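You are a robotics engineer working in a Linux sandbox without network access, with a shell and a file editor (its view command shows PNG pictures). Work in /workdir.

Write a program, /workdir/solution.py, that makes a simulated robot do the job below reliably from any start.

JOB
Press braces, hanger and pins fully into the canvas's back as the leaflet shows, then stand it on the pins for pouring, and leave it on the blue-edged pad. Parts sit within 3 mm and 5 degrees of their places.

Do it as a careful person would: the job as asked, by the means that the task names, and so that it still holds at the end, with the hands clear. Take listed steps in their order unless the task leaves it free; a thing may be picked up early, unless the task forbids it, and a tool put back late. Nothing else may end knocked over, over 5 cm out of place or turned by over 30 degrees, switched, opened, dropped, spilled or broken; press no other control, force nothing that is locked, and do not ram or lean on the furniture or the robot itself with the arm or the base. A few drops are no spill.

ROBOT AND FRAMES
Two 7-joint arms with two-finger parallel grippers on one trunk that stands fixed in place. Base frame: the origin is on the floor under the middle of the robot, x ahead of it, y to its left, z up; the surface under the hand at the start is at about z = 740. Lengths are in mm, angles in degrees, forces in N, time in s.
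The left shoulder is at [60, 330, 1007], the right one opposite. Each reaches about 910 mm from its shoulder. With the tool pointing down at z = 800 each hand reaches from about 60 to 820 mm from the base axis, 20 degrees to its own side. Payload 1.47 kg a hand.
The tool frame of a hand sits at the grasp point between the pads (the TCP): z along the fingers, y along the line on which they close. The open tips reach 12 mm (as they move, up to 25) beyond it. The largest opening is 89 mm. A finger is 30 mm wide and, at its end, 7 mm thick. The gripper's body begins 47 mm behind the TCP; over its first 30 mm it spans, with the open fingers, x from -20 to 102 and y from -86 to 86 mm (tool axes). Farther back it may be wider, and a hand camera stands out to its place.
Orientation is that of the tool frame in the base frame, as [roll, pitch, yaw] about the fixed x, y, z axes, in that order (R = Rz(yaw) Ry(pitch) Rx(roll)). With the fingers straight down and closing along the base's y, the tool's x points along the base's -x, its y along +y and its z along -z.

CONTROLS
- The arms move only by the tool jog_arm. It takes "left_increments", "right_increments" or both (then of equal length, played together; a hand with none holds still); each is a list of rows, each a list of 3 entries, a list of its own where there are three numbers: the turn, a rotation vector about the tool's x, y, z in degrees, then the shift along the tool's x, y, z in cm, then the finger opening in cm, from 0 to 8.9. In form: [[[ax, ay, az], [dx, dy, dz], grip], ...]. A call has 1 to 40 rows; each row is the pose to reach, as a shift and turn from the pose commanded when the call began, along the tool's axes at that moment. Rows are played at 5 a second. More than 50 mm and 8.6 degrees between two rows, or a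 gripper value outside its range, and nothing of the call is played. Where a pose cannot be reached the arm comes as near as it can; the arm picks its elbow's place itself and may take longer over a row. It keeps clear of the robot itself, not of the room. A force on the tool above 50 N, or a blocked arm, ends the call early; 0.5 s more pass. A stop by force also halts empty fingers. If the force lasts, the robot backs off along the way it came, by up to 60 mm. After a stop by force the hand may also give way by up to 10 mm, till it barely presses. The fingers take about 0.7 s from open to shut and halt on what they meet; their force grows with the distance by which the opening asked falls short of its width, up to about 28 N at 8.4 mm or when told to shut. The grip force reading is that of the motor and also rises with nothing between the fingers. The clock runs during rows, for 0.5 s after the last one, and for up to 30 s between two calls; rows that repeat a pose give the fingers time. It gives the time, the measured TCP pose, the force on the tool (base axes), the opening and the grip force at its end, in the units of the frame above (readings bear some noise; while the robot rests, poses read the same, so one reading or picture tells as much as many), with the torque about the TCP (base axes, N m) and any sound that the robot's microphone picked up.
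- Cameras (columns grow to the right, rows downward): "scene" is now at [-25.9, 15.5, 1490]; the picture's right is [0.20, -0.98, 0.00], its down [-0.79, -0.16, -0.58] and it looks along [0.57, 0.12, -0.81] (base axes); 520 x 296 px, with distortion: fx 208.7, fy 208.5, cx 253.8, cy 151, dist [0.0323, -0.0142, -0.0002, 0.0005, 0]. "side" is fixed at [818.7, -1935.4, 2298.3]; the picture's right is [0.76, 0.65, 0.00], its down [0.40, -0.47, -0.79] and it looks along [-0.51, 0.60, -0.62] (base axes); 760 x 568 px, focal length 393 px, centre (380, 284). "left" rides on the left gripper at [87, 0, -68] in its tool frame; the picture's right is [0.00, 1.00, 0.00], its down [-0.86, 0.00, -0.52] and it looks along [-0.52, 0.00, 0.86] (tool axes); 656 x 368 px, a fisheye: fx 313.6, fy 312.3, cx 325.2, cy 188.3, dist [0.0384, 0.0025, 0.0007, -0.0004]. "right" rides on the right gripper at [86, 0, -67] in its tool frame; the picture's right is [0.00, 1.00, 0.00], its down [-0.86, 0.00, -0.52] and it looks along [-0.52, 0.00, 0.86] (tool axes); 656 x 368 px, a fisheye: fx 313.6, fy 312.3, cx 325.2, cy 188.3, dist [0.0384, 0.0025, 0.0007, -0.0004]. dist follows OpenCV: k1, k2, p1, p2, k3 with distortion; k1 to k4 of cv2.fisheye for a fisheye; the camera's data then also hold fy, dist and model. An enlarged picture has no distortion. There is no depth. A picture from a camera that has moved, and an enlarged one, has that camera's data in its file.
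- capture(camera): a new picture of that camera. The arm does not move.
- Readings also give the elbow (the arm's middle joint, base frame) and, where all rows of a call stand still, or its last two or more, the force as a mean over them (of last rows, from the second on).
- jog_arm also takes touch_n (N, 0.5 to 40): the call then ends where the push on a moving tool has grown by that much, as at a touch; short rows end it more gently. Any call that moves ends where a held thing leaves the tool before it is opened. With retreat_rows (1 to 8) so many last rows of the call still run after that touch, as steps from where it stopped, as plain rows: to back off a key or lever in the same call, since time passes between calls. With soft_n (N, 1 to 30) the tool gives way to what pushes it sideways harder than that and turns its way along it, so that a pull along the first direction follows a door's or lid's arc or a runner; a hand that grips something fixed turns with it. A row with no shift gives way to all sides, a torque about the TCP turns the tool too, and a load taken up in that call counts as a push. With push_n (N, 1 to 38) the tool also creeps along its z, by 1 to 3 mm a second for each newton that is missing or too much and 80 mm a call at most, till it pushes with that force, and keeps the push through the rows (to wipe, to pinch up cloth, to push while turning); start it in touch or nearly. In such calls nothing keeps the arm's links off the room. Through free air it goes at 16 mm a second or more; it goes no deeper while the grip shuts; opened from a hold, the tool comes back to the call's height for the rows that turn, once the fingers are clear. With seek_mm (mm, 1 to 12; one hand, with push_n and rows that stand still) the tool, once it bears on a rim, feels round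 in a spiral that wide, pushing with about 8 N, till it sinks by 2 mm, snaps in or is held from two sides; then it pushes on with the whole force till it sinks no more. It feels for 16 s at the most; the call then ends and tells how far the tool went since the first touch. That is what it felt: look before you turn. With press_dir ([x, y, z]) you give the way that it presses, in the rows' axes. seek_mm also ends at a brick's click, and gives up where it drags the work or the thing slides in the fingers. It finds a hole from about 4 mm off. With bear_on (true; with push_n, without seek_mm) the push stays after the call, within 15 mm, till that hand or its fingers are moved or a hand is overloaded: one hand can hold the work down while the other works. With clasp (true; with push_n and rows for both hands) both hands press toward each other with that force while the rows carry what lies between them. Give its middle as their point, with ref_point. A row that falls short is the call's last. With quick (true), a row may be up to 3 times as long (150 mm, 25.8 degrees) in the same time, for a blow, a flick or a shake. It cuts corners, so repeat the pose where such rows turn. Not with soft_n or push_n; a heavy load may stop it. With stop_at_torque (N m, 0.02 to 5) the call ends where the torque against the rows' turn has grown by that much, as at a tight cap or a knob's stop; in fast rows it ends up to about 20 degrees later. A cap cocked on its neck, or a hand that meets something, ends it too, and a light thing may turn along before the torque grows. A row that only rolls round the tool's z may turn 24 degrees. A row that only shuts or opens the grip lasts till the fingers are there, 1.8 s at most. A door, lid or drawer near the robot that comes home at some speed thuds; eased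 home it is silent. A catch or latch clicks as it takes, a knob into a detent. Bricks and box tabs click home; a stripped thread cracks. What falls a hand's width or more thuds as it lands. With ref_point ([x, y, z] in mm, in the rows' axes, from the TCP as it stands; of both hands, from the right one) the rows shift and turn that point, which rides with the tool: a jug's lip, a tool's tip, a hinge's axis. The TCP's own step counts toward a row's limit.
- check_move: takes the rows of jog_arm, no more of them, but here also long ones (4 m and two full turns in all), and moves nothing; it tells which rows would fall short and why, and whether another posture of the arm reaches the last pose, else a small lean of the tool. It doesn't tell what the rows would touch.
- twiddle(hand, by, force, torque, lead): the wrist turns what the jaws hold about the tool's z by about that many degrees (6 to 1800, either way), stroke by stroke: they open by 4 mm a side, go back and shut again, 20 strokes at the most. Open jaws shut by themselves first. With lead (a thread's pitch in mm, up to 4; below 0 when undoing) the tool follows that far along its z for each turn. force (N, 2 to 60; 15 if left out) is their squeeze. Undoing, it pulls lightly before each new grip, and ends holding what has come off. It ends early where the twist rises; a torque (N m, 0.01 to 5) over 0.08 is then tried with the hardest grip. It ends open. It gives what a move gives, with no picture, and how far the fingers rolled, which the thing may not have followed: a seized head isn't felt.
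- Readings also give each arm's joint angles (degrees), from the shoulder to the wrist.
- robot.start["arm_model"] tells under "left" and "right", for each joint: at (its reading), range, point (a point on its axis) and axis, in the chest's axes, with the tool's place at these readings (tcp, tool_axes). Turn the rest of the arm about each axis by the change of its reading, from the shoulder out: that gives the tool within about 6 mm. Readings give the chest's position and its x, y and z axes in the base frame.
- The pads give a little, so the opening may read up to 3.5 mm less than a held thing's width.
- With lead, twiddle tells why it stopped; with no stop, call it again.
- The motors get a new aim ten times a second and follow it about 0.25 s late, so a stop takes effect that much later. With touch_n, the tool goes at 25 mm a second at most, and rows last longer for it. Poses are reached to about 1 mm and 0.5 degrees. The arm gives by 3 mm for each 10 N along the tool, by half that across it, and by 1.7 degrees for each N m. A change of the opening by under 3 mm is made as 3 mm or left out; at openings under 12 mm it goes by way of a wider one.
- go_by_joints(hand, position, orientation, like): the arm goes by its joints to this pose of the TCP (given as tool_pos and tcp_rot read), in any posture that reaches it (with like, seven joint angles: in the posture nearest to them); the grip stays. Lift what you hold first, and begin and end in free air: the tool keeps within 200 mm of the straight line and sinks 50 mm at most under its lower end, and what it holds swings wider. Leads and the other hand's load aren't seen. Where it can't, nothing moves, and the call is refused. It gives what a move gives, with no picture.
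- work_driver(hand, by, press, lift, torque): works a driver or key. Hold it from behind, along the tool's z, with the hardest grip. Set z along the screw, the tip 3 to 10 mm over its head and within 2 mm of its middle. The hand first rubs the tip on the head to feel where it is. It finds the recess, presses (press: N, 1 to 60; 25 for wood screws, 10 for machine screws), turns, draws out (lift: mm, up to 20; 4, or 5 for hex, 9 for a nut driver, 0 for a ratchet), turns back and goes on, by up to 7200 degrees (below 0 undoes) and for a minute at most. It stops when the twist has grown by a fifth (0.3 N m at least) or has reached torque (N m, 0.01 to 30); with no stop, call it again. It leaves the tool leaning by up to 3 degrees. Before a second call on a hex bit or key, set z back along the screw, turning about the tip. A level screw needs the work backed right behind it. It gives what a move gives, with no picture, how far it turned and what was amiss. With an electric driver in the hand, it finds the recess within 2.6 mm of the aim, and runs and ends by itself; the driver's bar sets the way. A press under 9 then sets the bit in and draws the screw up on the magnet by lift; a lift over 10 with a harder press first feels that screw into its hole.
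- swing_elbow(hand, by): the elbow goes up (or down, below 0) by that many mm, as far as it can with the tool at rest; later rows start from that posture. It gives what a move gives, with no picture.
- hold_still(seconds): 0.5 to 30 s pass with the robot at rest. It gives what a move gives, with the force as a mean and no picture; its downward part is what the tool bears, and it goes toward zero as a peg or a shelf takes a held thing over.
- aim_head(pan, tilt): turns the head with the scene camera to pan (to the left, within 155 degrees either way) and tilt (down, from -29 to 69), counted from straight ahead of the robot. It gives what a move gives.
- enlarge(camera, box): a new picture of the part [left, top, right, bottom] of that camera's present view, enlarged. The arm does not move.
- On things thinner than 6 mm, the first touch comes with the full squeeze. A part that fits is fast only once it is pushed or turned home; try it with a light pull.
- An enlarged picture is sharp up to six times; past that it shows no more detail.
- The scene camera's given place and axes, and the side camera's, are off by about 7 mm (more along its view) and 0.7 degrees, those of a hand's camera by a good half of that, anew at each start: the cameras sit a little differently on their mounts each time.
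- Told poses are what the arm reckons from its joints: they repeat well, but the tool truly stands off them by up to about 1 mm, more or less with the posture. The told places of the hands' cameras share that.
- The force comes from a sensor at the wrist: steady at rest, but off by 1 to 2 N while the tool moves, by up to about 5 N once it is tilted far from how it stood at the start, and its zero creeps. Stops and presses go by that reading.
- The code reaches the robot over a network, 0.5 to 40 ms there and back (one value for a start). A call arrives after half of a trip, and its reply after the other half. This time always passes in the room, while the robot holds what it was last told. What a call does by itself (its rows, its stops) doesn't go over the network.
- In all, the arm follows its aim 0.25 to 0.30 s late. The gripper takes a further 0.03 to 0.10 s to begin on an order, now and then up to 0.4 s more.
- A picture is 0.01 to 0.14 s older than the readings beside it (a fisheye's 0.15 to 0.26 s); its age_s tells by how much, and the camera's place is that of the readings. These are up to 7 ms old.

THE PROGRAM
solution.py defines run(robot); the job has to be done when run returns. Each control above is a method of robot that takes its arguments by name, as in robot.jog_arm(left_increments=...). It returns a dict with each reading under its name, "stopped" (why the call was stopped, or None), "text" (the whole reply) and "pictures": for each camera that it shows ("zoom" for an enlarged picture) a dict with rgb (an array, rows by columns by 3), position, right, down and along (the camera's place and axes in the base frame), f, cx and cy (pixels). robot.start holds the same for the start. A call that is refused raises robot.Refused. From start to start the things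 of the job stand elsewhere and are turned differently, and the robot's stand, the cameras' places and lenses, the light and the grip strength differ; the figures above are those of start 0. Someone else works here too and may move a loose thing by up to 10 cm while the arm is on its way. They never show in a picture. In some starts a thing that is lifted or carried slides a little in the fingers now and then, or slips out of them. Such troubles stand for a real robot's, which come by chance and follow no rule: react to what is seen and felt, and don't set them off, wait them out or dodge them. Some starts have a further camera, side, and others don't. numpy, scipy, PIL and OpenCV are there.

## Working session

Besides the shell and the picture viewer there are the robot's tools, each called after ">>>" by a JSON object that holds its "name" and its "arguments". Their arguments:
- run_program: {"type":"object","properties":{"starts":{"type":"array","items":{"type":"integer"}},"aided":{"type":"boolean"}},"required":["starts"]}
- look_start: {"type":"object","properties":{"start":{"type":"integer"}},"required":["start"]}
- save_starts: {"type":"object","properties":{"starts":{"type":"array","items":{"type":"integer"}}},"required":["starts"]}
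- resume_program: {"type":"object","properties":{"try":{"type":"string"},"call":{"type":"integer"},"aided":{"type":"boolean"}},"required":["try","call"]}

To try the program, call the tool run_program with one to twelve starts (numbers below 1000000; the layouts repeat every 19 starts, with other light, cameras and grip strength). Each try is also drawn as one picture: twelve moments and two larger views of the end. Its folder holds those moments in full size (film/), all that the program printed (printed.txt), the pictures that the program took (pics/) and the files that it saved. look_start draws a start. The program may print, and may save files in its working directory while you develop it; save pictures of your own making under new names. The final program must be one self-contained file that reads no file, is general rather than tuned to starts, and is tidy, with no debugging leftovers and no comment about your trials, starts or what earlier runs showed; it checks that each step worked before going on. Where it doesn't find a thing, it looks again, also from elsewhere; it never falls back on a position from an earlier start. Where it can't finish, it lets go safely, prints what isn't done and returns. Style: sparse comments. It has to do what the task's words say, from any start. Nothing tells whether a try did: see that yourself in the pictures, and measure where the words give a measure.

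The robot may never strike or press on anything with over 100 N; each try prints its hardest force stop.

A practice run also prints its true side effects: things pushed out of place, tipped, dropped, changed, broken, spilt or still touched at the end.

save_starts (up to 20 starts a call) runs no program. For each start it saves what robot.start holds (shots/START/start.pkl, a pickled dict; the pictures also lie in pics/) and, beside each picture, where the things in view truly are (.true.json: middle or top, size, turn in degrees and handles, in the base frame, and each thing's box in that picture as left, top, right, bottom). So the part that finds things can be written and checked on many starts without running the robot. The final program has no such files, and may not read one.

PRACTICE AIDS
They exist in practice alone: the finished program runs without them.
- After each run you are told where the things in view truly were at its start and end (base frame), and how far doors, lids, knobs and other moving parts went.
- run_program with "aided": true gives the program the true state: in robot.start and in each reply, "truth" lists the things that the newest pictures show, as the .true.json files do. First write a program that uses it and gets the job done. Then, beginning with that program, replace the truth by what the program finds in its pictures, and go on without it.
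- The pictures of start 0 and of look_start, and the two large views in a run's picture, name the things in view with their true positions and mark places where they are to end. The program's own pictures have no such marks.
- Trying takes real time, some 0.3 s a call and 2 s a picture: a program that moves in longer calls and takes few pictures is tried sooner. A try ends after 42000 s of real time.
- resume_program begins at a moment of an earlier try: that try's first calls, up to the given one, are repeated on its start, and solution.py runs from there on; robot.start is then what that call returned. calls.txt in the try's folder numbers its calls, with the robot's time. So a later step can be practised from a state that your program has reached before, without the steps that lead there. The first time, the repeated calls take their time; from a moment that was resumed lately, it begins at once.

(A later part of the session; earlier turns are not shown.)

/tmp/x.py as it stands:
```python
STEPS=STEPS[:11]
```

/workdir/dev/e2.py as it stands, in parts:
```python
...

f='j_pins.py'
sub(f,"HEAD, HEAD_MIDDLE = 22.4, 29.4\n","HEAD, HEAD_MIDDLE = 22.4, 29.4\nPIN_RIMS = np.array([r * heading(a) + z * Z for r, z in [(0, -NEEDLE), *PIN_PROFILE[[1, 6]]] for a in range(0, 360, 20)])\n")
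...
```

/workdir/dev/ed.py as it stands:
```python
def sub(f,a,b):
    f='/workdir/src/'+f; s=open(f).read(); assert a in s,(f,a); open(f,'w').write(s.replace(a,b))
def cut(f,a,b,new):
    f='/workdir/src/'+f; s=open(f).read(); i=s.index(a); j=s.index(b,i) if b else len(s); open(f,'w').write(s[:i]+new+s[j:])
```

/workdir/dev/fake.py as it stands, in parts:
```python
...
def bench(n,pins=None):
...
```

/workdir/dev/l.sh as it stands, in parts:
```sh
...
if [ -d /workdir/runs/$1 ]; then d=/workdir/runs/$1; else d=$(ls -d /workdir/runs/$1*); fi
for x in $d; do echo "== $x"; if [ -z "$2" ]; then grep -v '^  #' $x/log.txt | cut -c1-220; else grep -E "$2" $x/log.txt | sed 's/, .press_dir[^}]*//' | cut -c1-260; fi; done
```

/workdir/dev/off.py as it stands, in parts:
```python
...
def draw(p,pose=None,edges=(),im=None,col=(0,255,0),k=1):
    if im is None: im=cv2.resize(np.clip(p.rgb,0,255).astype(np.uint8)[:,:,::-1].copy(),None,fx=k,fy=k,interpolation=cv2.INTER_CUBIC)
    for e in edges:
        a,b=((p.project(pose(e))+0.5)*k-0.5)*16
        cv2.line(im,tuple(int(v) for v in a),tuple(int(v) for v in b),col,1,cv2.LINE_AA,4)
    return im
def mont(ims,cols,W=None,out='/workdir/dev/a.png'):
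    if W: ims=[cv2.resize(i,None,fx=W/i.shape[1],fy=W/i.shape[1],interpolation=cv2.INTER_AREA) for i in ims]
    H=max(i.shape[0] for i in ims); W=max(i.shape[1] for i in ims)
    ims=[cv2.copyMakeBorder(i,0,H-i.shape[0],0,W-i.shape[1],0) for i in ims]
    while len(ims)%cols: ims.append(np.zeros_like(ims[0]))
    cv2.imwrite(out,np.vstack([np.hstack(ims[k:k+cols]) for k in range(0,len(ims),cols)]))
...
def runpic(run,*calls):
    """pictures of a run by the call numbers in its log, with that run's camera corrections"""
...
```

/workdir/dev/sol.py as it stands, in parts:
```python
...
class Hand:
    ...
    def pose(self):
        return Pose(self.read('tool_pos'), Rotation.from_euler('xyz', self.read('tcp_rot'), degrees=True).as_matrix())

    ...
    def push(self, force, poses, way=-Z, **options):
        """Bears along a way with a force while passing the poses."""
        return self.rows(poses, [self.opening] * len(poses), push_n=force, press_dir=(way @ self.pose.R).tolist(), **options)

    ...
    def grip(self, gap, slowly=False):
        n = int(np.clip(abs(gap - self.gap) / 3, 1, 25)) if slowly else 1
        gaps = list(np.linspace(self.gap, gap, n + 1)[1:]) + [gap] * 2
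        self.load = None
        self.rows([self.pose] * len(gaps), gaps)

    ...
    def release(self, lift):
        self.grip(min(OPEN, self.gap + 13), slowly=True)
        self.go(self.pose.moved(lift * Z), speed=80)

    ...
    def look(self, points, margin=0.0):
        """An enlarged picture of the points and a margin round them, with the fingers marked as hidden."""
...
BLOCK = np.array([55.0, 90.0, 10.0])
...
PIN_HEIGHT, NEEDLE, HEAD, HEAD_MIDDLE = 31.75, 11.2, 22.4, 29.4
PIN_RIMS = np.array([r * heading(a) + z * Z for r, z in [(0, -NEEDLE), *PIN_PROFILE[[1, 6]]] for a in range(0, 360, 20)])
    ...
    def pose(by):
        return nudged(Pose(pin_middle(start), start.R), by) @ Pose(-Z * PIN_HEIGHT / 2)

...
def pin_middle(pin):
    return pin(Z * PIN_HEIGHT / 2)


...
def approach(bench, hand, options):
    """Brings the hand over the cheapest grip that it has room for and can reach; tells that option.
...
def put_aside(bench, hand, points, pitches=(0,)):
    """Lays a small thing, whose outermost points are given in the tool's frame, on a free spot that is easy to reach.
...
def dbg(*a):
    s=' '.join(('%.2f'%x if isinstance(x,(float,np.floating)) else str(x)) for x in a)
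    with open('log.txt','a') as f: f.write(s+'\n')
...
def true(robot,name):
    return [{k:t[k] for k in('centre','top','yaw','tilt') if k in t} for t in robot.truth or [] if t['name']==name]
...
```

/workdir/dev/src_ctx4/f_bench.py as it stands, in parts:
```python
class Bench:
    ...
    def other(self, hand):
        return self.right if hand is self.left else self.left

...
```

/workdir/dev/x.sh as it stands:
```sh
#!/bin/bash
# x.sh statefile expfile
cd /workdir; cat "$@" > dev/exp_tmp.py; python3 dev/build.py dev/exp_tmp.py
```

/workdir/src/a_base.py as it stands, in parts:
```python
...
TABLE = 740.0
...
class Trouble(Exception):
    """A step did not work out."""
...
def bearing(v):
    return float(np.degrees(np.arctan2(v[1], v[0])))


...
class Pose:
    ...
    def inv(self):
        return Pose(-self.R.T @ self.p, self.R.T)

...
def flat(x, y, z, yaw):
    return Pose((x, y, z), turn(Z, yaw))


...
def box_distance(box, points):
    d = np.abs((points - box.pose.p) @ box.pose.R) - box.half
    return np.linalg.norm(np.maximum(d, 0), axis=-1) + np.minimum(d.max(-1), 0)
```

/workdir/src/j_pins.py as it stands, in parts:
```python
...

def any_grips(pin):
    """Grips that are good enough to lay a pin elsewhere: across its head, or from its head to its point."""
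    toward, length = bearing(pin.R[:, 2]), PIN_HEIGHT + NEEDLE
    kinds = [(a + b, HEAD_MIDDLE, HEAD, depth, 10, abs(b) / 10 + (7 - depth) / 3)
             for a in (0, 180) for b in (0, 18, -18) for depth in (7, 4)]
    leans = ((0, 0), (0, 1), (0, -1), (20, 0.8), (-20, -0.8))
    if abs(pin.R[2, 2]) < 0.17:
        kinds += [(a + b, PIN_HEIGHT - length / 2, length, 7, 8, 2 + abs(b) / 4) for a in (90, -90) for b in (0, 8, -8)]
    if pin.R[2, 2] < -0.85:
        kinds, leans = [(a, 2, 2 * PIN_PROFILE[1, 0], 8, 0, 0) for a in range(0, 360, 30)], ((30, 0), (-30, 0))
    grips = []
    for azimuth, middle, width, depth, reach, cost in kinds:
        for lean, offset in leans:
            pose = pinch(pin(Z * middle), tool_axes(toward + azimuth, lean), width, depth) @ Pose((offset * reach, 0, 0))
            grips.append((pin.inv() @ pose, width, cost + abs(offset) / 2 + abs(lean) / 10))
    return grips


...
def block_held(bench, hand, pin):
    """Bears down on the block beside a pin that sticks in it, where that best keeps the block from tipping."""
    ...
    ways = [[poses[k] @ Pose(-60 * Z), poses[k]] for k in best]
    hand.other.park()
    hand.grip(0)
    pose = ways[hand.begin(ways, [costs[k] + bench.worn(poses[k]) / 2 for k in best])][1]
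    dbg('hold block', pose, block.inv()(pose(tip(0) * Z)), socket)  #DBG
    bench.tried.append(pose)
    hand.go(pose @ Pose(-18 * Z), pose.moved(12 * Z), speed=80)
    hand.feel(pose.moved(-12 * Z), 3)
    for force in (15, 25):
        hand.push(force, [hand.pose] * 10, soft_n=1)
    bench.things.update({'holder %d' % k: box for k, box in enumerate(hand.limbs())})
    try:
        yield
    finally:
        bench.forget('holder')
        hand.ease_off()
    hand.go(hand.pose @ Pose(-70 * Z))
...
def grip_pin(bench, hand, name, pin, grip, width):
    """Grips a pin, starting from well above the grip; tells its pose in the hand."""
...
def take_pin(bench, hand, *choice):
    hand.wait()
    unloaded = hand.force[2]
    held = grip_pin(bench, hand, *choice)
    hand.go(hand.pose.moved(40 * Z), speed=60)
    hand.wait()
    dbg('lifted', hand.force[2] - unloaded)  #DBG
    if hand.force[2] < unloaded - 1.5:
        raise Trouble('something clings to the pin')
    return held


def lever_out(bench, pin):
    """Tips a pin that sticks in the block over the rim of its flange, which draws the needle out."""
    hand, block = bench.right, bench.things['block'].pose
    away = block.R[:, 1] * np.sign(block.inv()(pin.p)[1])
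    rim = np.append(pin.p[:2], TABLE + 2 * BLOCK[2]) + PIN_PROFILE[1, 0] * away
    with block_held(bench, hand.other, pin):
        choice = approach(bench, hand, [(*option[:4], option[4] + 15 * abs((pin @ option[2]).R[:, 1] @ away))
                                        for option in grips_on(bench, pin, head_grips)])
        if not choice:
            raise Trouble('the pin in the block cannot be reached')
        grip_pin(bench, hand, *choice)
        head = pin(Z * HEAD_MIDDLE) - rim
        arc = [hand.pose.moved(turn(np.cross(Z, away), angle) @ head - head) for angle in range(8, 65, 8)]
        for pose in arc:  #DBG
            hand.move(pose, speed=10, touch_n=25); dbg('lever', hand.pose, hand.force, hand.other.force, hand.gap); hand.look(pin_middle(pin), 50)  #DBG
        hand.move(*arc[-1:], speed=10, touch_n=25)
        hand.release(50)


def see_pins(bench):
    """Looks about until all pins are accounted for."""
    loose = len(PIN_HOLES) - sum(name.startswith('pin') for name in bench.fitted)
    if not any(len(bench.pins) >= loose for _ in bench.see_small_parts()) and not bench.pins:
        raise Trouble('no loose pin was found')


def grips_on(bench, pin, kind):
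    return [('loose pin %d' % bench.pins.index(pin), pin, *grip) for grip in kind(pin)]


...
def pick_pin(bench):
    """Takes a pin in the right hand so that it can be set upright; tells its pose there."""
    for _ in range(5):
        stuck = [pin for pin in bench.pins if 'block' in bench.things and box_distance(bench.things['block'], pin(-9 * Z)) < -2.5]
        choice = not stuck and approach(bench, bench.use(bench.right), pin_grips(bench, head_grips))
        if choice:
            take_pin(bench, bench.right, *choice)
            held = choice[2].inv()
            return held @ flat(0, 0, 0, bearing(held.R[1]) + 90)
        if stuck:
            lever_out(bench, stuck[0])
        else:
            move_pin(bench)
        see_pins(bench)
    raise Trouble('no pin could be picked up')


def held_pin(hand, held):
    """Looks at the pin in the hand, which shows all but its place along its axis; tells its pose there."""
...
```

View /workdir/dev/a.png

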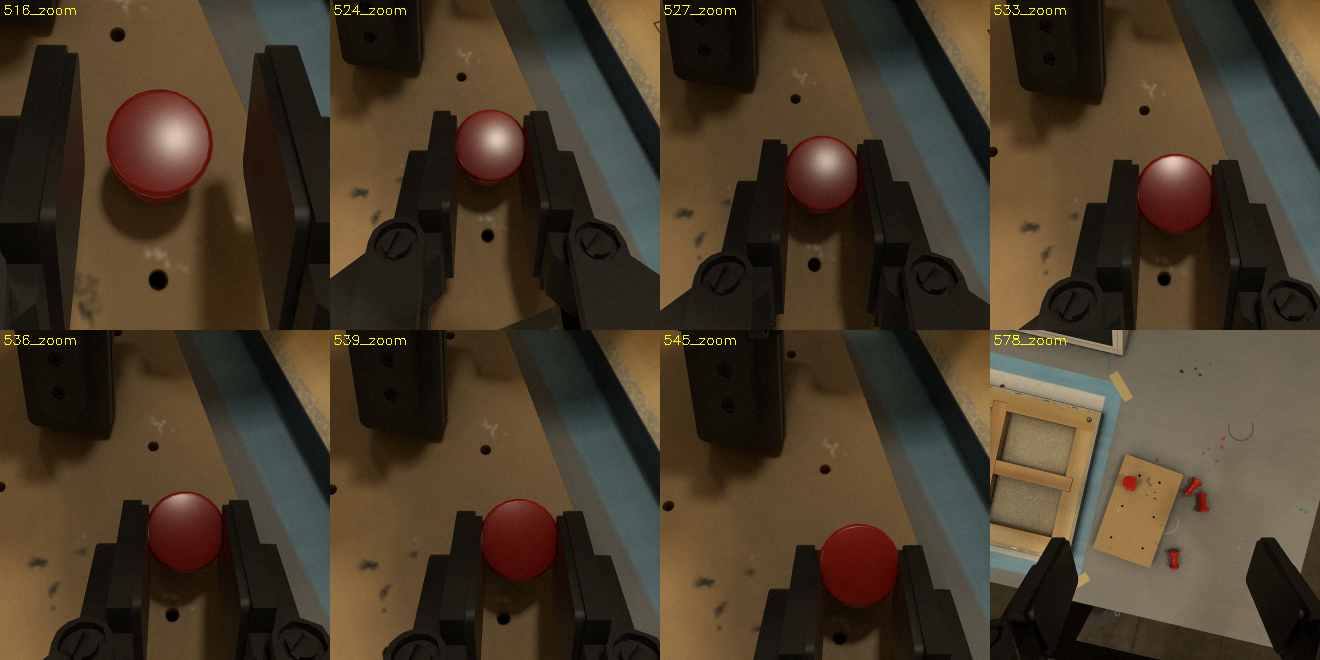

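```bash
cd /workdir
cat > /tmp/e.py <<'E'
from ed import *
cut('j_pins.py','def lever_out(','def see_pins(','''def draw_out(bench, pin):
    """Pulls steadily at a pin that sticks in the block, and lays it on the table if it comes."""
    hand = bench.right
    with block_held(bench, hand.other, pin):
        choice = approach(bench, hand, grips_on(bench, pin, head_grips))
        if not choice:
            raise Trouble('the pin in the block cannot be reached')
        held = grip_pin(bench, hand, *choice)
        start = hand.pose.p[2]
        for _ in range(14):
            hand.push(15, [hand.pose] * 40, Z, soft_n=1)
            dbg('pull', hand.pose, hand.force, hand.other.force, hand.gap); hand.look(pin_middle(pin), 40)  #DBG
            if hand.pose.p[2] > start + 25:
                break
        else:
            hand.push(1, [hand.pose] * 10, Z, soft_n=1)
            return hand.release(50)
    return put_aside(bench, hand, held_pin(hand, held)(PIN_RIMS), (-86, 86))


''')
sub('j_pins.py','for force in (15, 25):','for force in (15, 30):')
sub('j_pins.py','lever_out(bench, stuck[0])','draw_out(bench, stuck[0])')
sub('j_pins.py','''        held = grip_pin(bench, hand, *choice)
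        start''','''        grip_pin(bench, hand, *choice)
        start''')
sub('j_pins.py','held_pin(hand, held)(PIN_RIMS), (-86, 86))','held_pin(hand, held_by(choice[2]))(PIN_RIMS), (-86, 86))')
sub('j_pins.py','''            held = choice[2].inv()
            return held @ flat(0, 0, 0, bearing(held.R[1]) + 90)
''','''            return held_by(choice[2])
''')
sub('j_pins.py','def any_grips(','''def held_by(grip):
    """A pin's pose in a hand that pinches its head, with the pin's y on the line on which the fingers close."""
    return grip.inv() @ flat(0, 0, 0, bearing(grip.R[:, 1]) + 90)


def any_grips(''')
E
cd dev; ./py /tmp/e.py; cd ..; dev/x.sh /tmp/st.py /tmp/x.py
```

```text
(no output)
```

>>> {"name": "resume_program", "arguments": {"try": "runs/033_start11", "call": 424, "aided": true}}

```text
start 11: the program ran to its end; ended at 866 s after 196 calls; force stops 0; side effects: none; picture: runs/040_start11/film.png
truly, at the start (base frame, mm): blue-edged pad top [505.0, 120.0, 740.0], turned -90.0 degrees; pouring canvas middle [539.0, 105.0, 749.0], turned 176.0 degrees; long brace middle [571.0, 474.0, 765.0], turned 3.0 degrees; short brace middle [574.0, 418.0, 765.0], turned -87.0 degrees; sawtooth hanger middle [338.0, -288.0, 746.0], turned 26.0 degrees; red push pin middle [402.0, -287.0, 750.0], turned -93.0 degrees; red push pin middle [517.0, -167.0, 770.0], turned 50.0 degrees; red push pin middle [544.0, -270.0, 750.0], turned -118.0 degrees; red push pin middle [523.0, -286.0, 750.0], turned -56.0 degrees; pin block middle [480.0, -195.0, 750.0], turned -90.0 degrees; brace rest middle [572.0, 446.0, 750.0], turned -87.0 degrees
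truly, at the end (base frame, mm): blue-edged pad top [505.0, 120.0, 740.0], turned -90.0 degrees; pouring canvas middle [497.0, 81.0, 749.0], turned 90.0 degrees; long brace middle [497.0, 81.0, 753.0], turned -90.0 degrees; short brace middle [497.0, 81.0, 753.0], turned -90.0 degrees; sawtooth hanger middle [371.0, 81.0, 758.0], turned 90.0 degrees; red push pin middle [618.0, -78.0, 768.0], turned -64.0 degrees; red push pin middle [524.0, -149.0, 778.0], turned 42.0 degrees; red push pin middle [544.0, -270.0, 750.0], turned -118.0 degrees; red push pin middle [523.0, -286.0, 750.0], turned -56.0 degrees; brace rest middle [572.0, 446.0, 750.0], turned -87.0 degrees
While fitting the first pin: the pin slipped in the fingers.
While fitting the first pin: something clings to the pin.
The canvas stands on its pins on the pad.
```

```bash
cd /workdir; sed -n 20,330p runs/040_start11/log.txt | sed 's/, .press_dir[^}]*//; s/ q \[[^]]*\]//' | grep -E -v 'go_ |pic ' | awk '/take pin/{c++} c>=1' | head -50| cut -c1-200;  ls runs/040_start11/pics | grep png | head -30 | tr '\n' ' '
```

```text
take pin [ 516.49 -165.58  776.56] [ 517.19 -166.38  777.67] (1.5450400325266622, 1.2517398487837277) 0.97 width 22.40 <[ 530.9 -177.5  792. ] [-178.6  -65.5  138.8]> 750.60
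  #467 637s jog r [531.5, -178.6, 813.7] [178.4, -65.5, 141.5] F [1.6, -0.3, -2.6] g 30.80   
  #468 638s jog r [531.3, -178.6, 813.2] [178.5, -65.5, 141.4] F [1.7, -0.2, -2.6] g 30.80   
  #469 640s jog r [531.4, -178.3, 792.6] [178.5, -65.5, 141.4] F [1.5, -0.1, -2.6] g 30.80 {'touch_n': 4}  
  #470 643s jog r [531.1, -178.0, 792.7] [178.1, -65.4, 142.0] F [2.2, 2.3, -2.5] g 22.80   
  #471 651s jog r [529.3, -176.8, 796.1] [-179.7, -57.3, 143.6] F [0.9, -1.9, -15.0] g 22.80 {'push_n': 15}  
pull <[ 529.3 -176.8  796.1] [-179.7  -57.3  143.6]> [  0.9  -1.9 -15. ] [-2.1  1.  29.7] 22.80
  #474 661s jog r [527.1, -175.6, 799.0] [-178.7, -49.9, 146.3] F [1.1, 0.0, -14.9] g 22.30 {'push_n': 15}  
pull <[ 527.1 -175.6  799. ] [-178.7  -49.9  146.3]> [  1.1   0.  -14.9] [-2.4  1.4 30. ] 22.30
  #477 671s jog r [526.1, -174.4, 801.1] [-177.7, -43.5, 149.0] F [3.3, -1.4, -15.4] g 22.30 {'push_n': 15}  
pull <[ 526.1 -174.4  801.1] [-177.7  -43.5  149. ]> [  3.3  -1.4 -15.4] [-1.4 -0.1 29.2] 22.30
  #480 680s jog r [526.1, -172.6, 807.5] [-177.1, -37.7, 150.9] F [1.1, -1.5, -12.2] g 22.30 {'push_n': 15}  
pull <[ 526.1 -172.6  807.5] [-177.1  -37.7  150.9]> [  1.1  -1.5 -12.2] [ 0.2 -0.9 29. ] 22.30
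  #483 686s jog r [530.4, -169.7, 827.9] [-177.7, -35.4, 151.7] F [0.5, -0.4, -1.8] g 0.00 {'push_n': 15} stopped in row 22 (right hand): the held thing left the tool; the commanded pose is now the me
  #485 689s jog l [455.2, -189.3, 785.3] [-146.2, 0.3, -115.6] F [-2.3, -0.9, -0.8] g 0.00   
TROUBLE fitting the first pin the pin slipped in the fingers call 485
  #486 690s jog l [429.7, -177.4, 826.8] [-146.2, 0.3, -115.6] F [-2.5, -0.9, -0.6] g 0.00   
  #487 691s jog l [429.6, -177.6, 869.9] [-146.3, 0.3, -115.6] F [-2.3, -1.0, -0.8] g 0.00   
  #488 693s jog r [556.2, -182.4, 867.7] [-177.7, -35.4, 151.6] F [0.7, -0.2, -1.5] g 0.00   
  #491 698s jog r [299.9, -499.6, 1007.1] [179.7, 0.2, -35.0] F [0.0, -0.7, -0.4] g 0.00   
  #494 703s jog l [459.9, 107.2, 1054.2] [179.8, -28.9, -29.4] F [-1.9, -0.8, -0.4] g 0.00   
  #495 704s jog l [459.9, 107.2, 1054.3] [179.8, -28.9, -29.4] F [-2.0, -1.0, -0.7] g 88.80   
canvas 0.78 <[497.7  82.2 758. ] [-0.  -0.  90.1]> [np.float64(0.7809325075322004), np.float64(0.17693503092530538)]
back up 1.88
   -> <[497.7  81.9 758. ] [-0.  -0.  90.1]> [{'centre': [497.0, 81.0, 749.0], 'yaw': 90.0, 'tilt': 0}]
lay out <[496.7  80.6 758. ] [ 0.   0.  90.2]> 1.59 0.07
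  #500 711s jog l [301.0, 500.4, 1007.2] [-179.4, 0.2, 35.2] F [-1.0, -0.6, -0.8] g 88.80   
  #503 715s jog r [390.4, -260.2, 955.7] [-179.8, -29.1, 78.2] F [0.1, 0.1, -1.2] g 0.00   
  #504 717s jog r [390.4, -260.1, 955.6] [-179.8, -29.1, 78.2] F [0.1, 0.1, -1.2] g 88.80   
  #508 722s jog r [604.1, -232.0, 955.6] [-179.9, -29.0, 10.7] F [-0.5, -0.7, -0.9] g 88.80   
  #512 725s jog r [480.9, -233.8, 1065.3] [-179.9, -28.6, 13.9] F [-0.2, -0.7, -0.8] g 88.80   
pin [ 406.7  -283.9   751.22] 15.07 87.22 0.87
pin [ 516.79 -286.2   750.46] -164.36 86.84 0.83
pin [ 548.33 -271.52  750.51] -26.59 87.06 0.86
pin [ 517.59 -166.94  782.52] -175.74 4.03 0.88
  #517 733s jog r [519.7, -149.1, 868.7] [-171.1, -63.6, -108.0] F [1.2, -2.7, -1.1] g 88.80   
  #519 736s jog r [519.7, -149.0, 868.8] [-171.2, -63.6, -108.0] F [1.2, -2.8, -1.2] g 30.80   
  #520 736s jog r [519.7, -149.1, 868.3] [-170.6, -64.0, -108.5] F [1.3, -2.8, -1.1] g 30.80   
  #523 738s jog r [520.0, -148.5, 828.7] [-170.9, -63.6, -108.3] F [1.5, -2.7, -1.2] g 30.80   
take pin [ 517.59 -166.94  782.52] [ 517.87 -166.17  784.61] (2.2158760905628974, 0.33605538793300993) 0.94 width 22.40 <[ 519.7 -148.7  798.4] [-171.1  -63.7 -108. ]> 757.60
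  #526 740s jog r [520.2, -148.2, 820.2] [-171.9, -64.3, -107.4] F [1.2, -2.9, -1.2] g 30.80   
  #527 741s jog r [519.9, -147.0, 820.5] [-171.7, -63.9, -107.2] F [0.8, -2.2, -1.4] g 30.80   
  #528 742s jog r [520.2, -148.2, 800.5] [-171.7, -64.0, -107.3] F [1.2, -2.8, -1.1] g 30.80 {'touch_n': 4}  
  #529 746s jog r [520.3, -148.1, 800.6] [-171.8, -64.0, -107.5] F [1.2, -2.6, -1.2] g 22.30   
  #530 747s jog r [519.9, -148.4, 840.6] [-171.6, -63.9, -107.7] F [1.8, -3.0, -4.0] g 22.30   
lifted -2.50
TROUBLE fitting the first pin something clings to the pin call 531
  #532 749s jog r [520.0, -147.9, 845.9] [-171.4, -64.0, -107.8] F [1.6, -2.1, -2.6] g 22.30   
  #533 750s jog r [520.4, -147.8, 830.6] [-171.5, -63.9, -107.7] F [1.7, -3.0, -3.7] g 22.80 {'touch_n': 4} stopped in row 5 (right hand): the force on the tool changed by as much as was asked; the co
  #534 752s jog r [520.4, -147.6, 831.2] [-171.3, -64.0, -107.7] F [1.0, -2.8, -1.3] g 36.00   
475_left.png 476_right.png 486_zoom.png 490_zoom.png 494_zoom.png 513_zoom.png 516_zoom.png 524_zoom.png 527_zoom.png 530_zoom.png 533_zoom.png 549_zoom.png 558_zoom.png 563_zoom.png 567_zoom.png 575_zoom.png 578_zoom.png 598_zoom.png 607_zoom.png 611_zoom.png 615_zoom.png 622_zoom.png 625_zoom.png 633_zoom.png 640_zoom.png 641_zoom.png 648_zoom.png 660_zoom.png 
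```

```bash
cd /workdir; cat > /tmp/e.py <<'E'
from ed import *
sub('j_pins.py','hand.push(15, [hand.pose] * 40, Z, soft_n=1)','hand.push(17, [hand.pose] * 40, Z)')
sub('j_pins.py','hand.push(1, [hand.pose] * 10, Z, soft_n=1)','hand.push(1, [hand.pose] * 10, Z)')
sub('j_pins.py',"dbg('pull', hand.pose, hand.force, hand.other.force, hand.gap); hand.look(pin_middle(pin), 40)","hand.look(pin_middle(pin), 40); dbg('pull', hand.pose, hand.force, hand.other.force, hand.gap, true(bench.robot, 'red push pin'))")
sub('j_pins.py',"stuck = [pin for pin in bench.pins if 'block' in bench.things and box_distance(bench.things['block'], pin(-9 * Z)) < -2.5]","stuck = [pin for pin in bench.pins if sticks_in_block(bench, pin)]")
sub('j_pins.py','def draw_out(','''def sticks_in_block(bench, pin):
    point = np.append(pin(-Z * NEEDLE)[:2], TABLE + BLOCK[2])
    return pin.R[2, 2] > 0.75 and 'block' in bench.things and box_distance(bench.things['block'], point) < -4


def draw_out(''')
E
cd dev; ./py /tmp/e.py; cd ..; dev/x.sh /tmp/st.py /tmp/x.py
```

```text
(no output)
```

>>> {"name": "resume_program", "arguments": {"try": "runs/033_start11", "call": 424, "aided": true}}

```text
start 11: the program ran to its end; ended at 895 s after 196 calls; force stops 0; side effects: none; picture: runs/041_start11/film.png
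truly, at the start (base frame, mm): blue-edged pad top [505.0, 120.0, 740.0], turned -90.0 degrees; pouring canvas middle [539.0, 105.0, 749.0], turned 176.0 degrees; long brace middle [571.0, 474.0, 765.0], turned 3.0 degrees; short brace middle [574.0, 418.0, 765.0], turned -87.0 degrees; sawtooth hanger middle [338.0, -288.0, 746.0], turned 26.0 degrees; red push pin middle [402.0, -287.0, 750.0], turned -93.0 degrees; red push pin middle [517.0, -167.0, 770.0], turned 50.0 degrees; red push pin middle [544.0, -270.0, 750.0], turned -118.0 degrees; red push pin middle [523.0, -286.0, 750.0], turned -56.0 degrees; pin block middle [480.0, -195.0, 750.0], turned -90.0 degrees; brace rest middle [572.0, 446.0, 750.0], turned -87.0 degrees
truly, at the end (base frame, mm): blue-edged pad top [505.0, 120.0, 740.0], turned -90.0 degrees; pouring canvas middle [462.0, 103.0, 749.0], turned 82.0 degrees; long brace middle [462.0, 103.0, 753.0], turned -98.0 degrees; short brace middle [462.0, 103.0, 753.0], turned -98.0 degrees; sawtooth hanger middle [338.0, 122.0, 758.0], turned 82.0 degrees; red push pin middle [402.0, -287.0, 750.0], turned -93.0 degrees; red push pin middle [559.0, -71.0, 769.0], turned -44.0 degrees; red push pin middle [544.0, -270.0, 750.0], turned -118.0 degrees; red push pin middle [523.0, -286.0, 750.0], turned -56.0 degrees; brace rest middle [572.0, 446.0, 750.0], turned -87.0 degrees; pin block middle [480.0, -195.0, 750.0], turned -90.0 degrees
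The canvas stands on its pins on the pad.
```

```bash
cd /workdir; sed -n 20,330p runs/041_start11/log.txt | sed 's/, .press_dir[^}]*//; s/ q \[[^]]*\]//' | grep -E -v 'pic ' | awk '/take pin/{c++} c>=1' | grep -v 'push_n.: 17' | sed "s/{'centre': \[4[^}]*}, //; s/, {'centre': \[5[24][34].0, -2[^}]*}//g" | head -75| cut -c1-200
```

```text
take pin [ 516.56 -165.52  776.7 ] [ 517.19 -166.58  778.04] (1.7604205828911306, 1.2117858909571768) 0.97 width 22.40 <[ 531.  -177.4  792.1] [-178.7  -65.4  138.8]> 750.97
  #467 633s jog r [532.0, -179.0, 813.9] [178.5, -65.1, 141.4] F [1.9, -0.2, -2.0] g 30.80   
  #468 634s jog r [531.1, -178.7, 812.3] [177.8, -65.6, 142.0] F [1.7, -0.3, -2.6] g 30.80   
  #469 635s jog r [531.9, -178.6, 794.4] [178.7, -65.8, 141.2] F [2.0, -0.2, -2.4] g 30.80 {'touch_n': 4}  
  #470 639s jog r [531.1, -178.4, 793.9] [178.8, -65.9, 140.9] F [-0.2, 1.5, -2.5] g 22.80   
pull <[ 531.2 -179.1  795.1] [179.  -65.4 140.4]> [  2.4   2.9 -15.1] [-1.1  0.  28.1] 22.80 [{'centre': [518.0, -168.0, 772.0], 'yaw': 49.0, 'tilt': 0}]
pull <[ 531.1 -178.7  796.4] [179.1 -65.4 140.7]> [  0.8  -2.7 -14.9] [-1.4  0.  28.3] 22.80 [{'centre': [517.0, -168.0, 773.0], 'yaw': 50.0, 'tilt': 0}]
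pull <[ 531.1 -178.7  797.7] [179.1 -65.5 140.7]> [  0.7  -2.7 -14.6] [-1.1  0.1 28.1] 22.80 [{'centre': [517.0, -168.0, 774.0], 'yaw': 50.0, 'tilt': 0}]
pull <[ 531.1 -178.7  798.9] [179.  -65.5 140.8]> [  1.1  -2.7 -14.3] [-1.3 -0.3 27.9] 22.80 [{'centre': [518.0, -168.0, 775.0], 'yaw': 50.0, 'tilt': 0}]
pull <[ 530.9 -178.4  800.3] [178.7 -65.3 140.9]> [  2.7  -1.3 -17.7] [-1.6  0.  28.1] 22.80 [{'centre': [517.0, -168.0, 776.0], 'yaw': 50.0, 'tilt': 1}]
pull <[ 530.9 -178.7  801.9] [179.1 -65.4 140.7]> [  1.   -2.7 -14.8] [-1.5  0.  28. ] 22.80 [{'centre': [518.0, -168.0, 777.0], 'yaw': 50.0, 'tilt': 0}]
pull <[ 531.2 -178.5  803.2] [179.2 -65.4 140.6]> [  0.6  -2.8 -14.9] [-1.7  0.  28.3] 22.80 [{'centre': [518.0, -168.0, 778.0], 'yaw': 50.0, 'tilt': 1}]
pull <[ 531.7 -178.4  805. ] [178.4 -65.4 141.1]> [  3.4  -1.7 -12.8] [-1.6 -0.4 28. ] 22.80 [{'centre': [518.0, -167.0, 779.0], 'yaw': 50.0, 'tilt': 1}]
pull <[ 531.6 -178.7  849.5] [178.6 -65.8 140.9]> [ 1.9 -0.5 -3.1] [-1.4 -0.3 27.8] 22.80 [{'centre': [518.0, -168.0, 824.0], 'yaw': 50.0, 'tilt': 1}]
  #498 727s jog l [453.1, -189.5, 783.6] [-147.9, 1.2, -115.8] F [-2.3, -1.0, 6.8] g 0.00   
  #500 730s jog l [418.6, -173.8, 838.0] [-148.5, 1.6, -115.8] F [-2.4, -0.9, -0.8] g 0.00   
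  #502 732s jog l [418.8, -173.7, 841.3] [-147.8, 1.5, -115.8] F [-2.4, -1.2, -0.9] g 0.00   
  #504 734s jog l [417.7, -174.3, 870.6] [-147.8, 1.5, -115.8] F [-2.3, -1.0, -0.5] g 0.00   
  #505 735s go_ l [418.3, -173.3, 940.5] [-147.8, 1.5, -115.8] F [-2.2, -1.1, -0.9] g 0.00   
  #506 737s go_ l [524.9, 283.0, 1011.2] [-156.7, -4.7, -36.6] F [-1.5, -1.1, -1.3] g 0.00   
  #507 738s go_ l [299.7, 500.1, 1006.8] [179.8, -0.2, 35.2] F [-0.8, -1.0, -1.2] g 0.00   
  #508 739s jog l [300.0, 500.0, 1006.8] [-179.8, 0.3, 35.0] F [-1.2, -0.5, -0.7] g 0.00   
held pin <[-20.6  -0.   30.1] [180. -65.   0.]> <[-21.8  -0.4  27.7] [179.7 -63.5  -0. ]> 1.00 22.80
  #510 741s jog r [531.5, -178.7, 869.3] [179.0, -65.9, 140.7] F [1.7, -0.3, -2.9] g 22.80   
  #511 743s go_ r [531.7, -178.2, 939.7] [179.0, -65.8, 140.9] F [2.0, -0.2, -3.1] g 22.80   
  #512 744s go_ r [566.3, -251.0, 877.4] [-170.3, -18.8, 129.6] F [0.8, -0.5, -1.2] g 22.80   
  #513 746s go_ r [610.1, -303.1, 940.2] [179.5, 19.9, 139.5] F [-0.2, -1.2, -0.5] g 22.80   
  #514 748s jog r [609.7, -303.3, 817.1] [179.4, 20.1, 139.4] F [-0.3, -1.2, -0.4] g 22.80   
  #515 749s jog r [610.0, -304.5, 782.9] [179.4, 20.1, 139.4] F [-0.2, -1.1, -0.3] g 22.80   
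  #516 750s jog r [610.5, -303.4, 769.6] [179.4, 20.1, 139.4] F [-0.1, -1.4, 0.3] g 22.80 {'touch_n': 3} stopped in row 3 (right hand): the force on the tool changed by as much as was asked; the comma
  #517 752s jog r [610.4, -303.2, 769.4] [179.4, 20.1, 139.4] F [-0.2, -1.2, -0.2] g 35.50   
  #518 754s jog r [610.7, -303.4, 819.5] [179.4, 20.1, 139.4] F [-0.2, -1.2, -0.4] g 35.50   
  #519 755s jog r [609.3, -303.5, 869.2] [179.4, 20.0, 139.4] F [-0.1, -1.2, -0.4] g 35.50   
  #520 757s go_ r [389.8, -258.8, 955.2] [179.7, -28.9, 78.3] F [0.0, 0.0, -1.2] g 35.50   
  #521 757s jog r [390.8, -259.5, 956.0] [-179.6, -29.2, 78.0] F [0.3, 0.2, -1.2] g 35.50   
  #522 759s jog r [390.6, -259.5, 956.0] [-179.5, -29.2, 78.0] F [0.0, 0.1, -1.2] g 88.80   
  #525 764s go_ r [603.2, -231.6, 955.2] [179.8, -29.2, 10.8] F [-0.3, -0.6, -0.8] g 88.80   
  #526 764s jog r [604.5, -231.4, 956.1] [-179.7, -28.9, 10.6] F [-0.4, -0.8, -1.2] g 88.80   
  #529 767s go_ r [479.8, -234.2, 1065.3] [180.0, -29.2, 13.5] F [-0.2, -0.6, -0.9] g 88.80   
  #530 768s jog r [480.4, -233.2, 1065.7] [-179.9, -29.1, 13.5] F [-0.3, -0.5, -0.8] g 88.80   
pin [ 406.55 -283.94  750.84] 15.73 86.81 0.91
pin [ 516.65 -286.    750.68] -164.15 86.75 0.84
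pin [ 548.24 -271.35  750.67] -27.18 86.82 0.86
pin [ 623.31 -316.58  748.87] 139.99 85.47 0.69
  #533 772s go_ r [557.4, -271.0, 983.9] [157.3, -0.5, 75.6] F [-0.3, -0.9, -0.6] g 88.80   
  #534 775s go_ r [612.8, -307.2, 870.0] [179.9, 20.3, 140.0] F [-0.3, -1.1, -0.4] g 88.80   
  #535 776s jog r [611.7, -307.5, 838.7] [-179.9, 20.8, 139.9] F [-0.2, -1.4, -0.4] g 88.80   
  #537 779s jog r [611.8, -307.1, 839.0] [-179.9, 20.8, 140.0] F [-0.1, -1.0, -0.4] g 31.60   
  #538 779s jog r [612.9, -307.8, 839.1] [179.7, 20.4, 139.9] F [-0.2, -1.0, -0.3] g 31.60   
  #541 781s jog r [613.2, -307.6, 798.2] [-179.9, 20.3, 140.0] F [0.1, -1.1, -0.3] g 31.60   
take pin [ 623.31 -316.58  748.87] [ 619.34 -314.8   753.82] (6.4081919240135266, 0.9426697767365184) 0.62 width 22.40 <[ 612.6 -307.6  768.6] [-180.    20.5  140. ]> 743.24
  #544 783s jog r [608.5, -306.2, 793.8] [-179.9, 19.6, 140.0] F [-0.2, -0.7, -0.1] g 31.60   
  #545 784s jog r [608.7, -306.1, 794.2] [-179.9, 19.6, 140.0] F [-0.2, -1.0, -0.3] g 31.60   
  #546 786s jog r [608.9, -305.8, 772.9] [-179.9, 19.6, 140.5] F [-0.2, -1.0, -0.2] g 31.60 {'touch_n': 4}  
  #547 789s jog r [609.1, -306.0, 773.1] [-179.9, 19.6, 140.4] F [-0.1, -1.0, -0.4] g 22.80   
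  #548 790s jog r [608.9, -306.0, 812.9] [180.0, 19.6, 140.4] F [-0.2, -1.0, -0.4] g 22.80   
lifted -0.10
held pin <[-20.6   0.   30.1] [180. -65.   0.]> <[-20.   -0.2  31.5] [179.2 -62.6  -0. ]> 0.99 22.80
  #551 793s jog r [608.5, -305.6, 869.3] [-179.9, 19.5, 140.4] F [0.0, -1.2, -0.7] g 22.80   
  #552 794s go_ r [608.4, -305.3, 940.1] [180.0, 19.5, 140.4] F [0.0, -1.2, -0.6] g 22.80   
  #553 797s go_ r [647.0, -178.7, 940.7] [-178.2, -62.6, 103.2] F [1.0, 0.4, -2.8] g 22.80   
  #554 798s jog r [647.2, -179.5, 833.7] [-178.5, -62.6, 103.9] F [1.4, 0.1, -2.2] g 22.80   
held pin <[-20.   -0.2  31.5] [179.2 -62.6  -0. ]> <[-19.9  -0.1  31.6] [179.1 -62.5  -0. ]> 1.00 22.80
check canvas <[495.6  82.6 758. ] [-0.  -0.  90.1]> 0.83 [0.84 0.8 ]
holes [array([ 0.12, -0.72,  0.02])]
  #558 802s jog r [622.8, -94.8, 811.5] [-178.3, -62.6, 103.8] F [1.3, 0.3, -2.4] g 22.80   
  #559 803s jog r [622.9, -94.8, 809.8] [-178.1, -62.6, 103.6] F [1.2, 0.4, -3.0] g 22.80   
  #560 804s jog r [621.9, -95.1, 809.7] [-177.0, -62.1, 102.7] F [1.2, 0.2, -3.0] g 22.80   
  #561 805s jog r [621.4, -94.5, 802.9] [-177.4, -62.4, 102.9] F [1.1, 0.4, -5.1] g 22.80 {'touch_n': 3} stopped in row 4 (right hand): the force on the tool changed by as much as was asked; the comma
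lay 12.63 [ 1.1  0.4 -5.1] <[11.4 -0.8 -5.4] [ 0.  -0.1  0.2]>
  #562 813s jog r [622.2, -93.9, 800.3] [-178.1, -62.7, 103.7] F [-1.1, -0.2, 3.4] g 22.80 {'push_n': 2}  
wiggled 10.12 [-1.1 -0.2  3.4]
  #563 815s jog r [621.8, -94.0, 799.8] [-179.0, -62.9, 104.4] F [0.2, -0.3, 8.5] g 22.80 {'push_n': 8}  
pushed 9.68 [ 0.2 -0.3  8.5] <[ 8.9 -0.3 -3.7] [-0.2  0.4 -0.5]>
  #564 818s jog r [621.8, -94.0, 799.0] [-179.7, -63.3, 105.0] F [0.7, -0.5, 11.1] g 22.80 {'push_n': 12}  
```

```bash
cd /workdir; sed 's/, .press_dir[^}]*//; s/ q \[[^]]*\]//' runs/041_start11/log.txt | awk '/#564/{c++} c>=1' | grep -v 'pic ' | cut -c1-210 | head -70; cd dev; cat > /tmp/t.py <<'E'
from off import *
P=runpic('041',532,540,543,550,556,557)
mont([draw(p) for p in P],3,430)
E
grep -n 'pic ' ../runs/041_start11/log.txt | tail -22 | cut -c1-30 | tr '\n' ' '; ./py /tmp/t.py
```

```text
  #564 818s jog r [621.8, -94.0, 799.0] [-179.7, -63.3, 105.0] F [0.7, -0.5, 11.1] g 22.80 {'push_n': 12}  
pushed 9.01 [ 0.7 -0.5 11.1] <[ 8.1 -0.3 -3.3] [-0.4  0.8 -0.7]>
  #565 819s jog r [621.5, -93.9, 799.1] [-179.5, -63.0, 104.6] F [3.1, 1.7, 0.4] g 22.80 {'push_n': 1}  
held pin <[-19.9  -0.1  31.6] [179.1 -62.5  -0. ]> <[-21.2   0.2  29.9] [179.4 -66.7  -0.8]> 0.98 22.80
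set [ 1.3   0.49 -8.57] 3.81
  #568 822s jog r [620.2, -95.2, 825.2] [-178.4, -62.6, 103.7] F [1.2, 0.5, -4.8] g 22.80   
  #570 824s jog r [620.9, -94.0, 828.9] [-179.7, -63.0, 104.3] F [1.4, -0.1, -5.0] g 22.80   
held pin <[-21.2   0.2  29.9] [179.4 -66.7  -0.8]> <[-21.8   0.2  30.6] [-179.6  -67.3   -1.8]> 0.98 22.80
  #573 827s jog r [645.1, -180.9, 834.3] [-177.7, -67.2, 102.5] F [1.5, 0.4, -5.0] g 22.80   
held pin <[-21.8   0.2  30.6] [-179.6  -67.3   -1.8]> <[-22.4   0.1  31.8] [-178.6  -67.    -2.7]> 0.98 22.80
check canvas <[495.4  82.1 758. ] [-0.  -0.  90.3]> 0.37 [0.32 0.44]
  #577 830s jog r [645.2, -180.9, 869.8] [-177.4, -67.2, 102.1] F [1.9, -0.3, -5.0] g 22.80   
  #578 832s go_ r [564.4, -36.4, 888.9] [-165.9, -17.3, 72.6] F [0.2, 0.1, -1.1] g 22.30   
  #579 834s go_ r [470.1, 51.1, 1053.6] [179.9, -28.7, 43.5] F [-0.2, -0.3, -1.2] g 22.30   
  #580 835s jog r [471.4, 51.4, 1054.0] [-179.9, -29.5, 43.4] F [-0.4, -0.3, -1.0] g 22.30   
canvas 0.60 <[461.8 105.4 758. ] [-0.   0.  81.8]> [np.float64(0.7270387581751856), np.float64(0.3101205374409045)]
back up 1.97
   -> <[461.5 105.2 758. ] [-0.   0.  81.8]> [{'centre': [463.0, 104.0, 749.0], 'yaw': 82.0, 'tilt': 0}]
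held pin <[-22.4   0.1  31.8] [-178.6  -67.    -2.7]> <[-20.9  -0.2  35.1] [-179.1  -60.5   -2.4]> 0.98 22.30
  #584 839s go_ r [618.2, -93.0, 943.3] [156.3, -41.0, 58.6] F [-0.7, -1.3, -1.0] g 22.30   
  #585 841s go_ r [504.3, -163.4, 870.3] [-177.9, -60.6, 57.0] F [0.6, 0.1, -2.3] g 22.30   
  #586 842s jog r [504.6, -162.9, 836.6] [-177.5, -60.2, 56.5] F [0.6, 0.0, -2.4] g 22.30   
held pin <[-20.9  -0.2  35.1] [-179.1  -60.5   -2.4]> <[-20.9   0.2  35.1] [-179.3  -60.5   -2.4]> 0.99 22.30
check canvas <[462.9 103.4 758. ] [ 0.   0.  81.6]> 0.84 [0.94 0.74]
holes [array([ 0.21,  0.3 , -0.02])]
  #590 846s jog r [549.9, -88.5, 814.2] [-177.3, -60.3, 56.5] F [0.5, 0.1, -2.3] g 22.30   
  #591 846s jog r [549.7, -88.6, 813.5] [-176.7, -60.7, 55.9] F [0.6, 0.1, -2.3] g 22.30   
  #592 847s jog r [548.3, -89.1, 813.1] [-177.4, -60.3, 56.5] F [0.4, 0.0, -2.5] g 22.30   
  #593 849s jog r [548.4, -88.5, 803.6] [-177.3, -60.2, 56.4] F [0.3, 0.5, -4.4] g 22.30 {'touch_n': 3} stopped in row 4 (right hand): the force on the tool changed by as much as was asked; the commanded pose n
lay 10.07 [ 0.3  0.5 -4.4] <[ 8.6 -1.1 -5.3] [-0.1 -0.3  0. ]>
  #594 857s jog r [549.1, -88.0, 800.9] [-177.5, -60.9, 56.8] F [0.4, 0.6, 2.1] g 22.30 {'push_n': 2}  
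wiggled 7.62 [0.4 0.6 2.1]
  #595 859s jog r [548.8, -88.1, 800.0] [-177.9, -61.2, 57.2] F [0.5, 0.3, 6.8] g 22.30 {'push_n': 8}  
pushed 6.82 [0.5 0.3 6.8] <[ 5.8 -0.9 -3.1] [-0.   0.7 -0.4]>
  #596 862s jog r [549.0, -87.4, 799.1] [-178.1, -61.5, 57.4] F [-0.7, -0.4, 12.0] g 22.30 {'push_n': 12}  
pushed 6.03 [-0.7 -0.4 12. ] <[ 5.3 -1.1 -2. ] [-0.   1.  -0.5]>
  #597 863s jog r [548.9, -87.6, 799.5] [-177.6, -60.7, 56.8] F [1.0, 0.1, 0.7] g 22.30 {'push_n': 1}  
held pin <[-20.9   0.2  35.1] [-179.3  -60.5   -2.4]> <[-21.4   0.2  34.1] [-179.   -62.6   -2.5]> 0.98 22.30
set [ 0.51 -0.86 -6.14] 1.91
  #600 867s jog r [548.1, -88.2, 798.1] [-177.5, -60.7, 56.6] F [0.5, 0.2, -2.3] g 34.80   
  #601 868s jog r [547.9, -88.2, 842.8] [-177.5, -60.7, 56.6] F [0.1, 0.2, -2.4] g 34.80   
  #602 869s jog r [548.7, -89.1, 870.1] [-177.5, -60.7, 56.6] F [0.3, 0.3, -2.5] g 34.80   
  #603 870s go_ r [547.8, -88.5, 940.4] [-177.5, -60.7, 56.5] F [0.3, 0.1, -2.5] g 34.80   
  #604 872s go_ r [694.9, -140.3, 936.9] [160.0, -35.9, 39.9] F [-0.3, -0.6, -0.9] g 34.80   
  #605 874s go_ r [559.2, -71.5, 940.4] [179.9, 0.2, 27.3] F [-0.1, -0.6, -0.4] g 34.80   
  #606 876s jog r [560.2, -70.6, 853.6] [-179.8, 0.0, 27.3] F [0.2, -0.8, -0.3] g 34.80   
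  #607 877s jog r [560.0, -70.7, 853.3] [-179.8, -0.1, 27.3] F [0.1, -0.5, -0.4] g 0.00   
check canvas <[461.1 105.  758. ] [ 0.   0.  81.6]> 0.72 [0.72 0.72]
  #610 879s jog r [556.7, -69.5, 828.4] [179.8, 0.1, 27.8] F [-0.1, -0.6, -0.5] g 0.00   
  #611 881s jog r [558.3, -69.8, 818.3] [-179.8, 0.0, 27.3] F [0.0, -0.7, -0.5] g 0.00 {'touch_n': 4} stopped in row 4 (right hand): the force on the tool changed by as much as was asked; the commanded pose now
press right 0 pin 2 [-158.8  -120.6    31.75] 4.68
  #612 883s jog r [557.7, -70.0, 818.0] [179.7, 0.5, 27.5] F [-1.3, -1.3, 12.5] g 0.00 {'push_n': 12}  
    12 [-1.3 -1.3 12.5] [ 0.38 -0.3   4.38] 0
  #613 886s jog r [557.5, -69.9, 813.7] [179.5, 0.5, 27.5] F [-0.1, -1.1, 18.4] g 0.00 {'push_n': 20}  heard: snap
    20 [-0.1 -1.1 18.4] [ 0.18 -0.2   0.08] 1
  #614 887s jog r [557.5, -70.1, 814.2] [179.6, 1.5, 27.5] F [0.8, 0.6, 2.2] g 0.00   
  #616 889s jog r [557.1, -70.4, 852.8] [-179.8, 0.3, 27.5] F [-0.1, -0.3, -0.9] g 0.00   
STATE 616 11 clock 889.00
  #617 890s jog r [556.8, -69.9, 869.4] [-179.8, 0.3, 27.5] F [-0.2, -0.6, -0.5] g 0.00   
  #618 892s go_ r [494.7, -358.5, 975.7] [179.0, 0.4, -3.6] F [0.0, -0.6, -0.6] g 0.00   
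  #619 893s go_ r [300.4, -499.2, 1006.6] [-180.0, 0.0, -35.2] F [0.1, -0.6, -0.4] g 0.00   
  #620 895s jog r [299.5, -500.8, 1007.0] [179.9, 0.0, -35.0] F [-0.1, -0.4, -0.5] g 0.00   
64:  #491 pic {'camera': 'righ 67:  #494 pic {'camera': 'righ 70:  #497 pic {'camera': 'righ 80:  #509 pic {'camera': 'righ 95:  #524 pic {'camera': 'righ 98:  #528 pic {'camera': 'righ 101:  #532 pic {'camera': 'rig 111:  #540 pic {'camera': 'rig 113:  #543 pic {'camera': 'rig 121:  #550 pic {'camera': 'rig 127:  #556 pic {'camera': 'rig 128:  #557 pic {'camera': 'rig 144:  #567 pic {'camera': 'rig 149:  #572 pic {'camera': 'rig 152:  #575 pic {'camera': 'rig 153:  #576 pic {'camera': 'rig 160:  #582 pic {'camera': 'rig 164:  #583 pic {'camera': 'rig 169:  #588 pic {'camera': 'rig 170:  #589 pic {'camera': 'rig 186:  #599 pic {'camera': 'rig 197:  #609 pic {'camera': 'rig 
```

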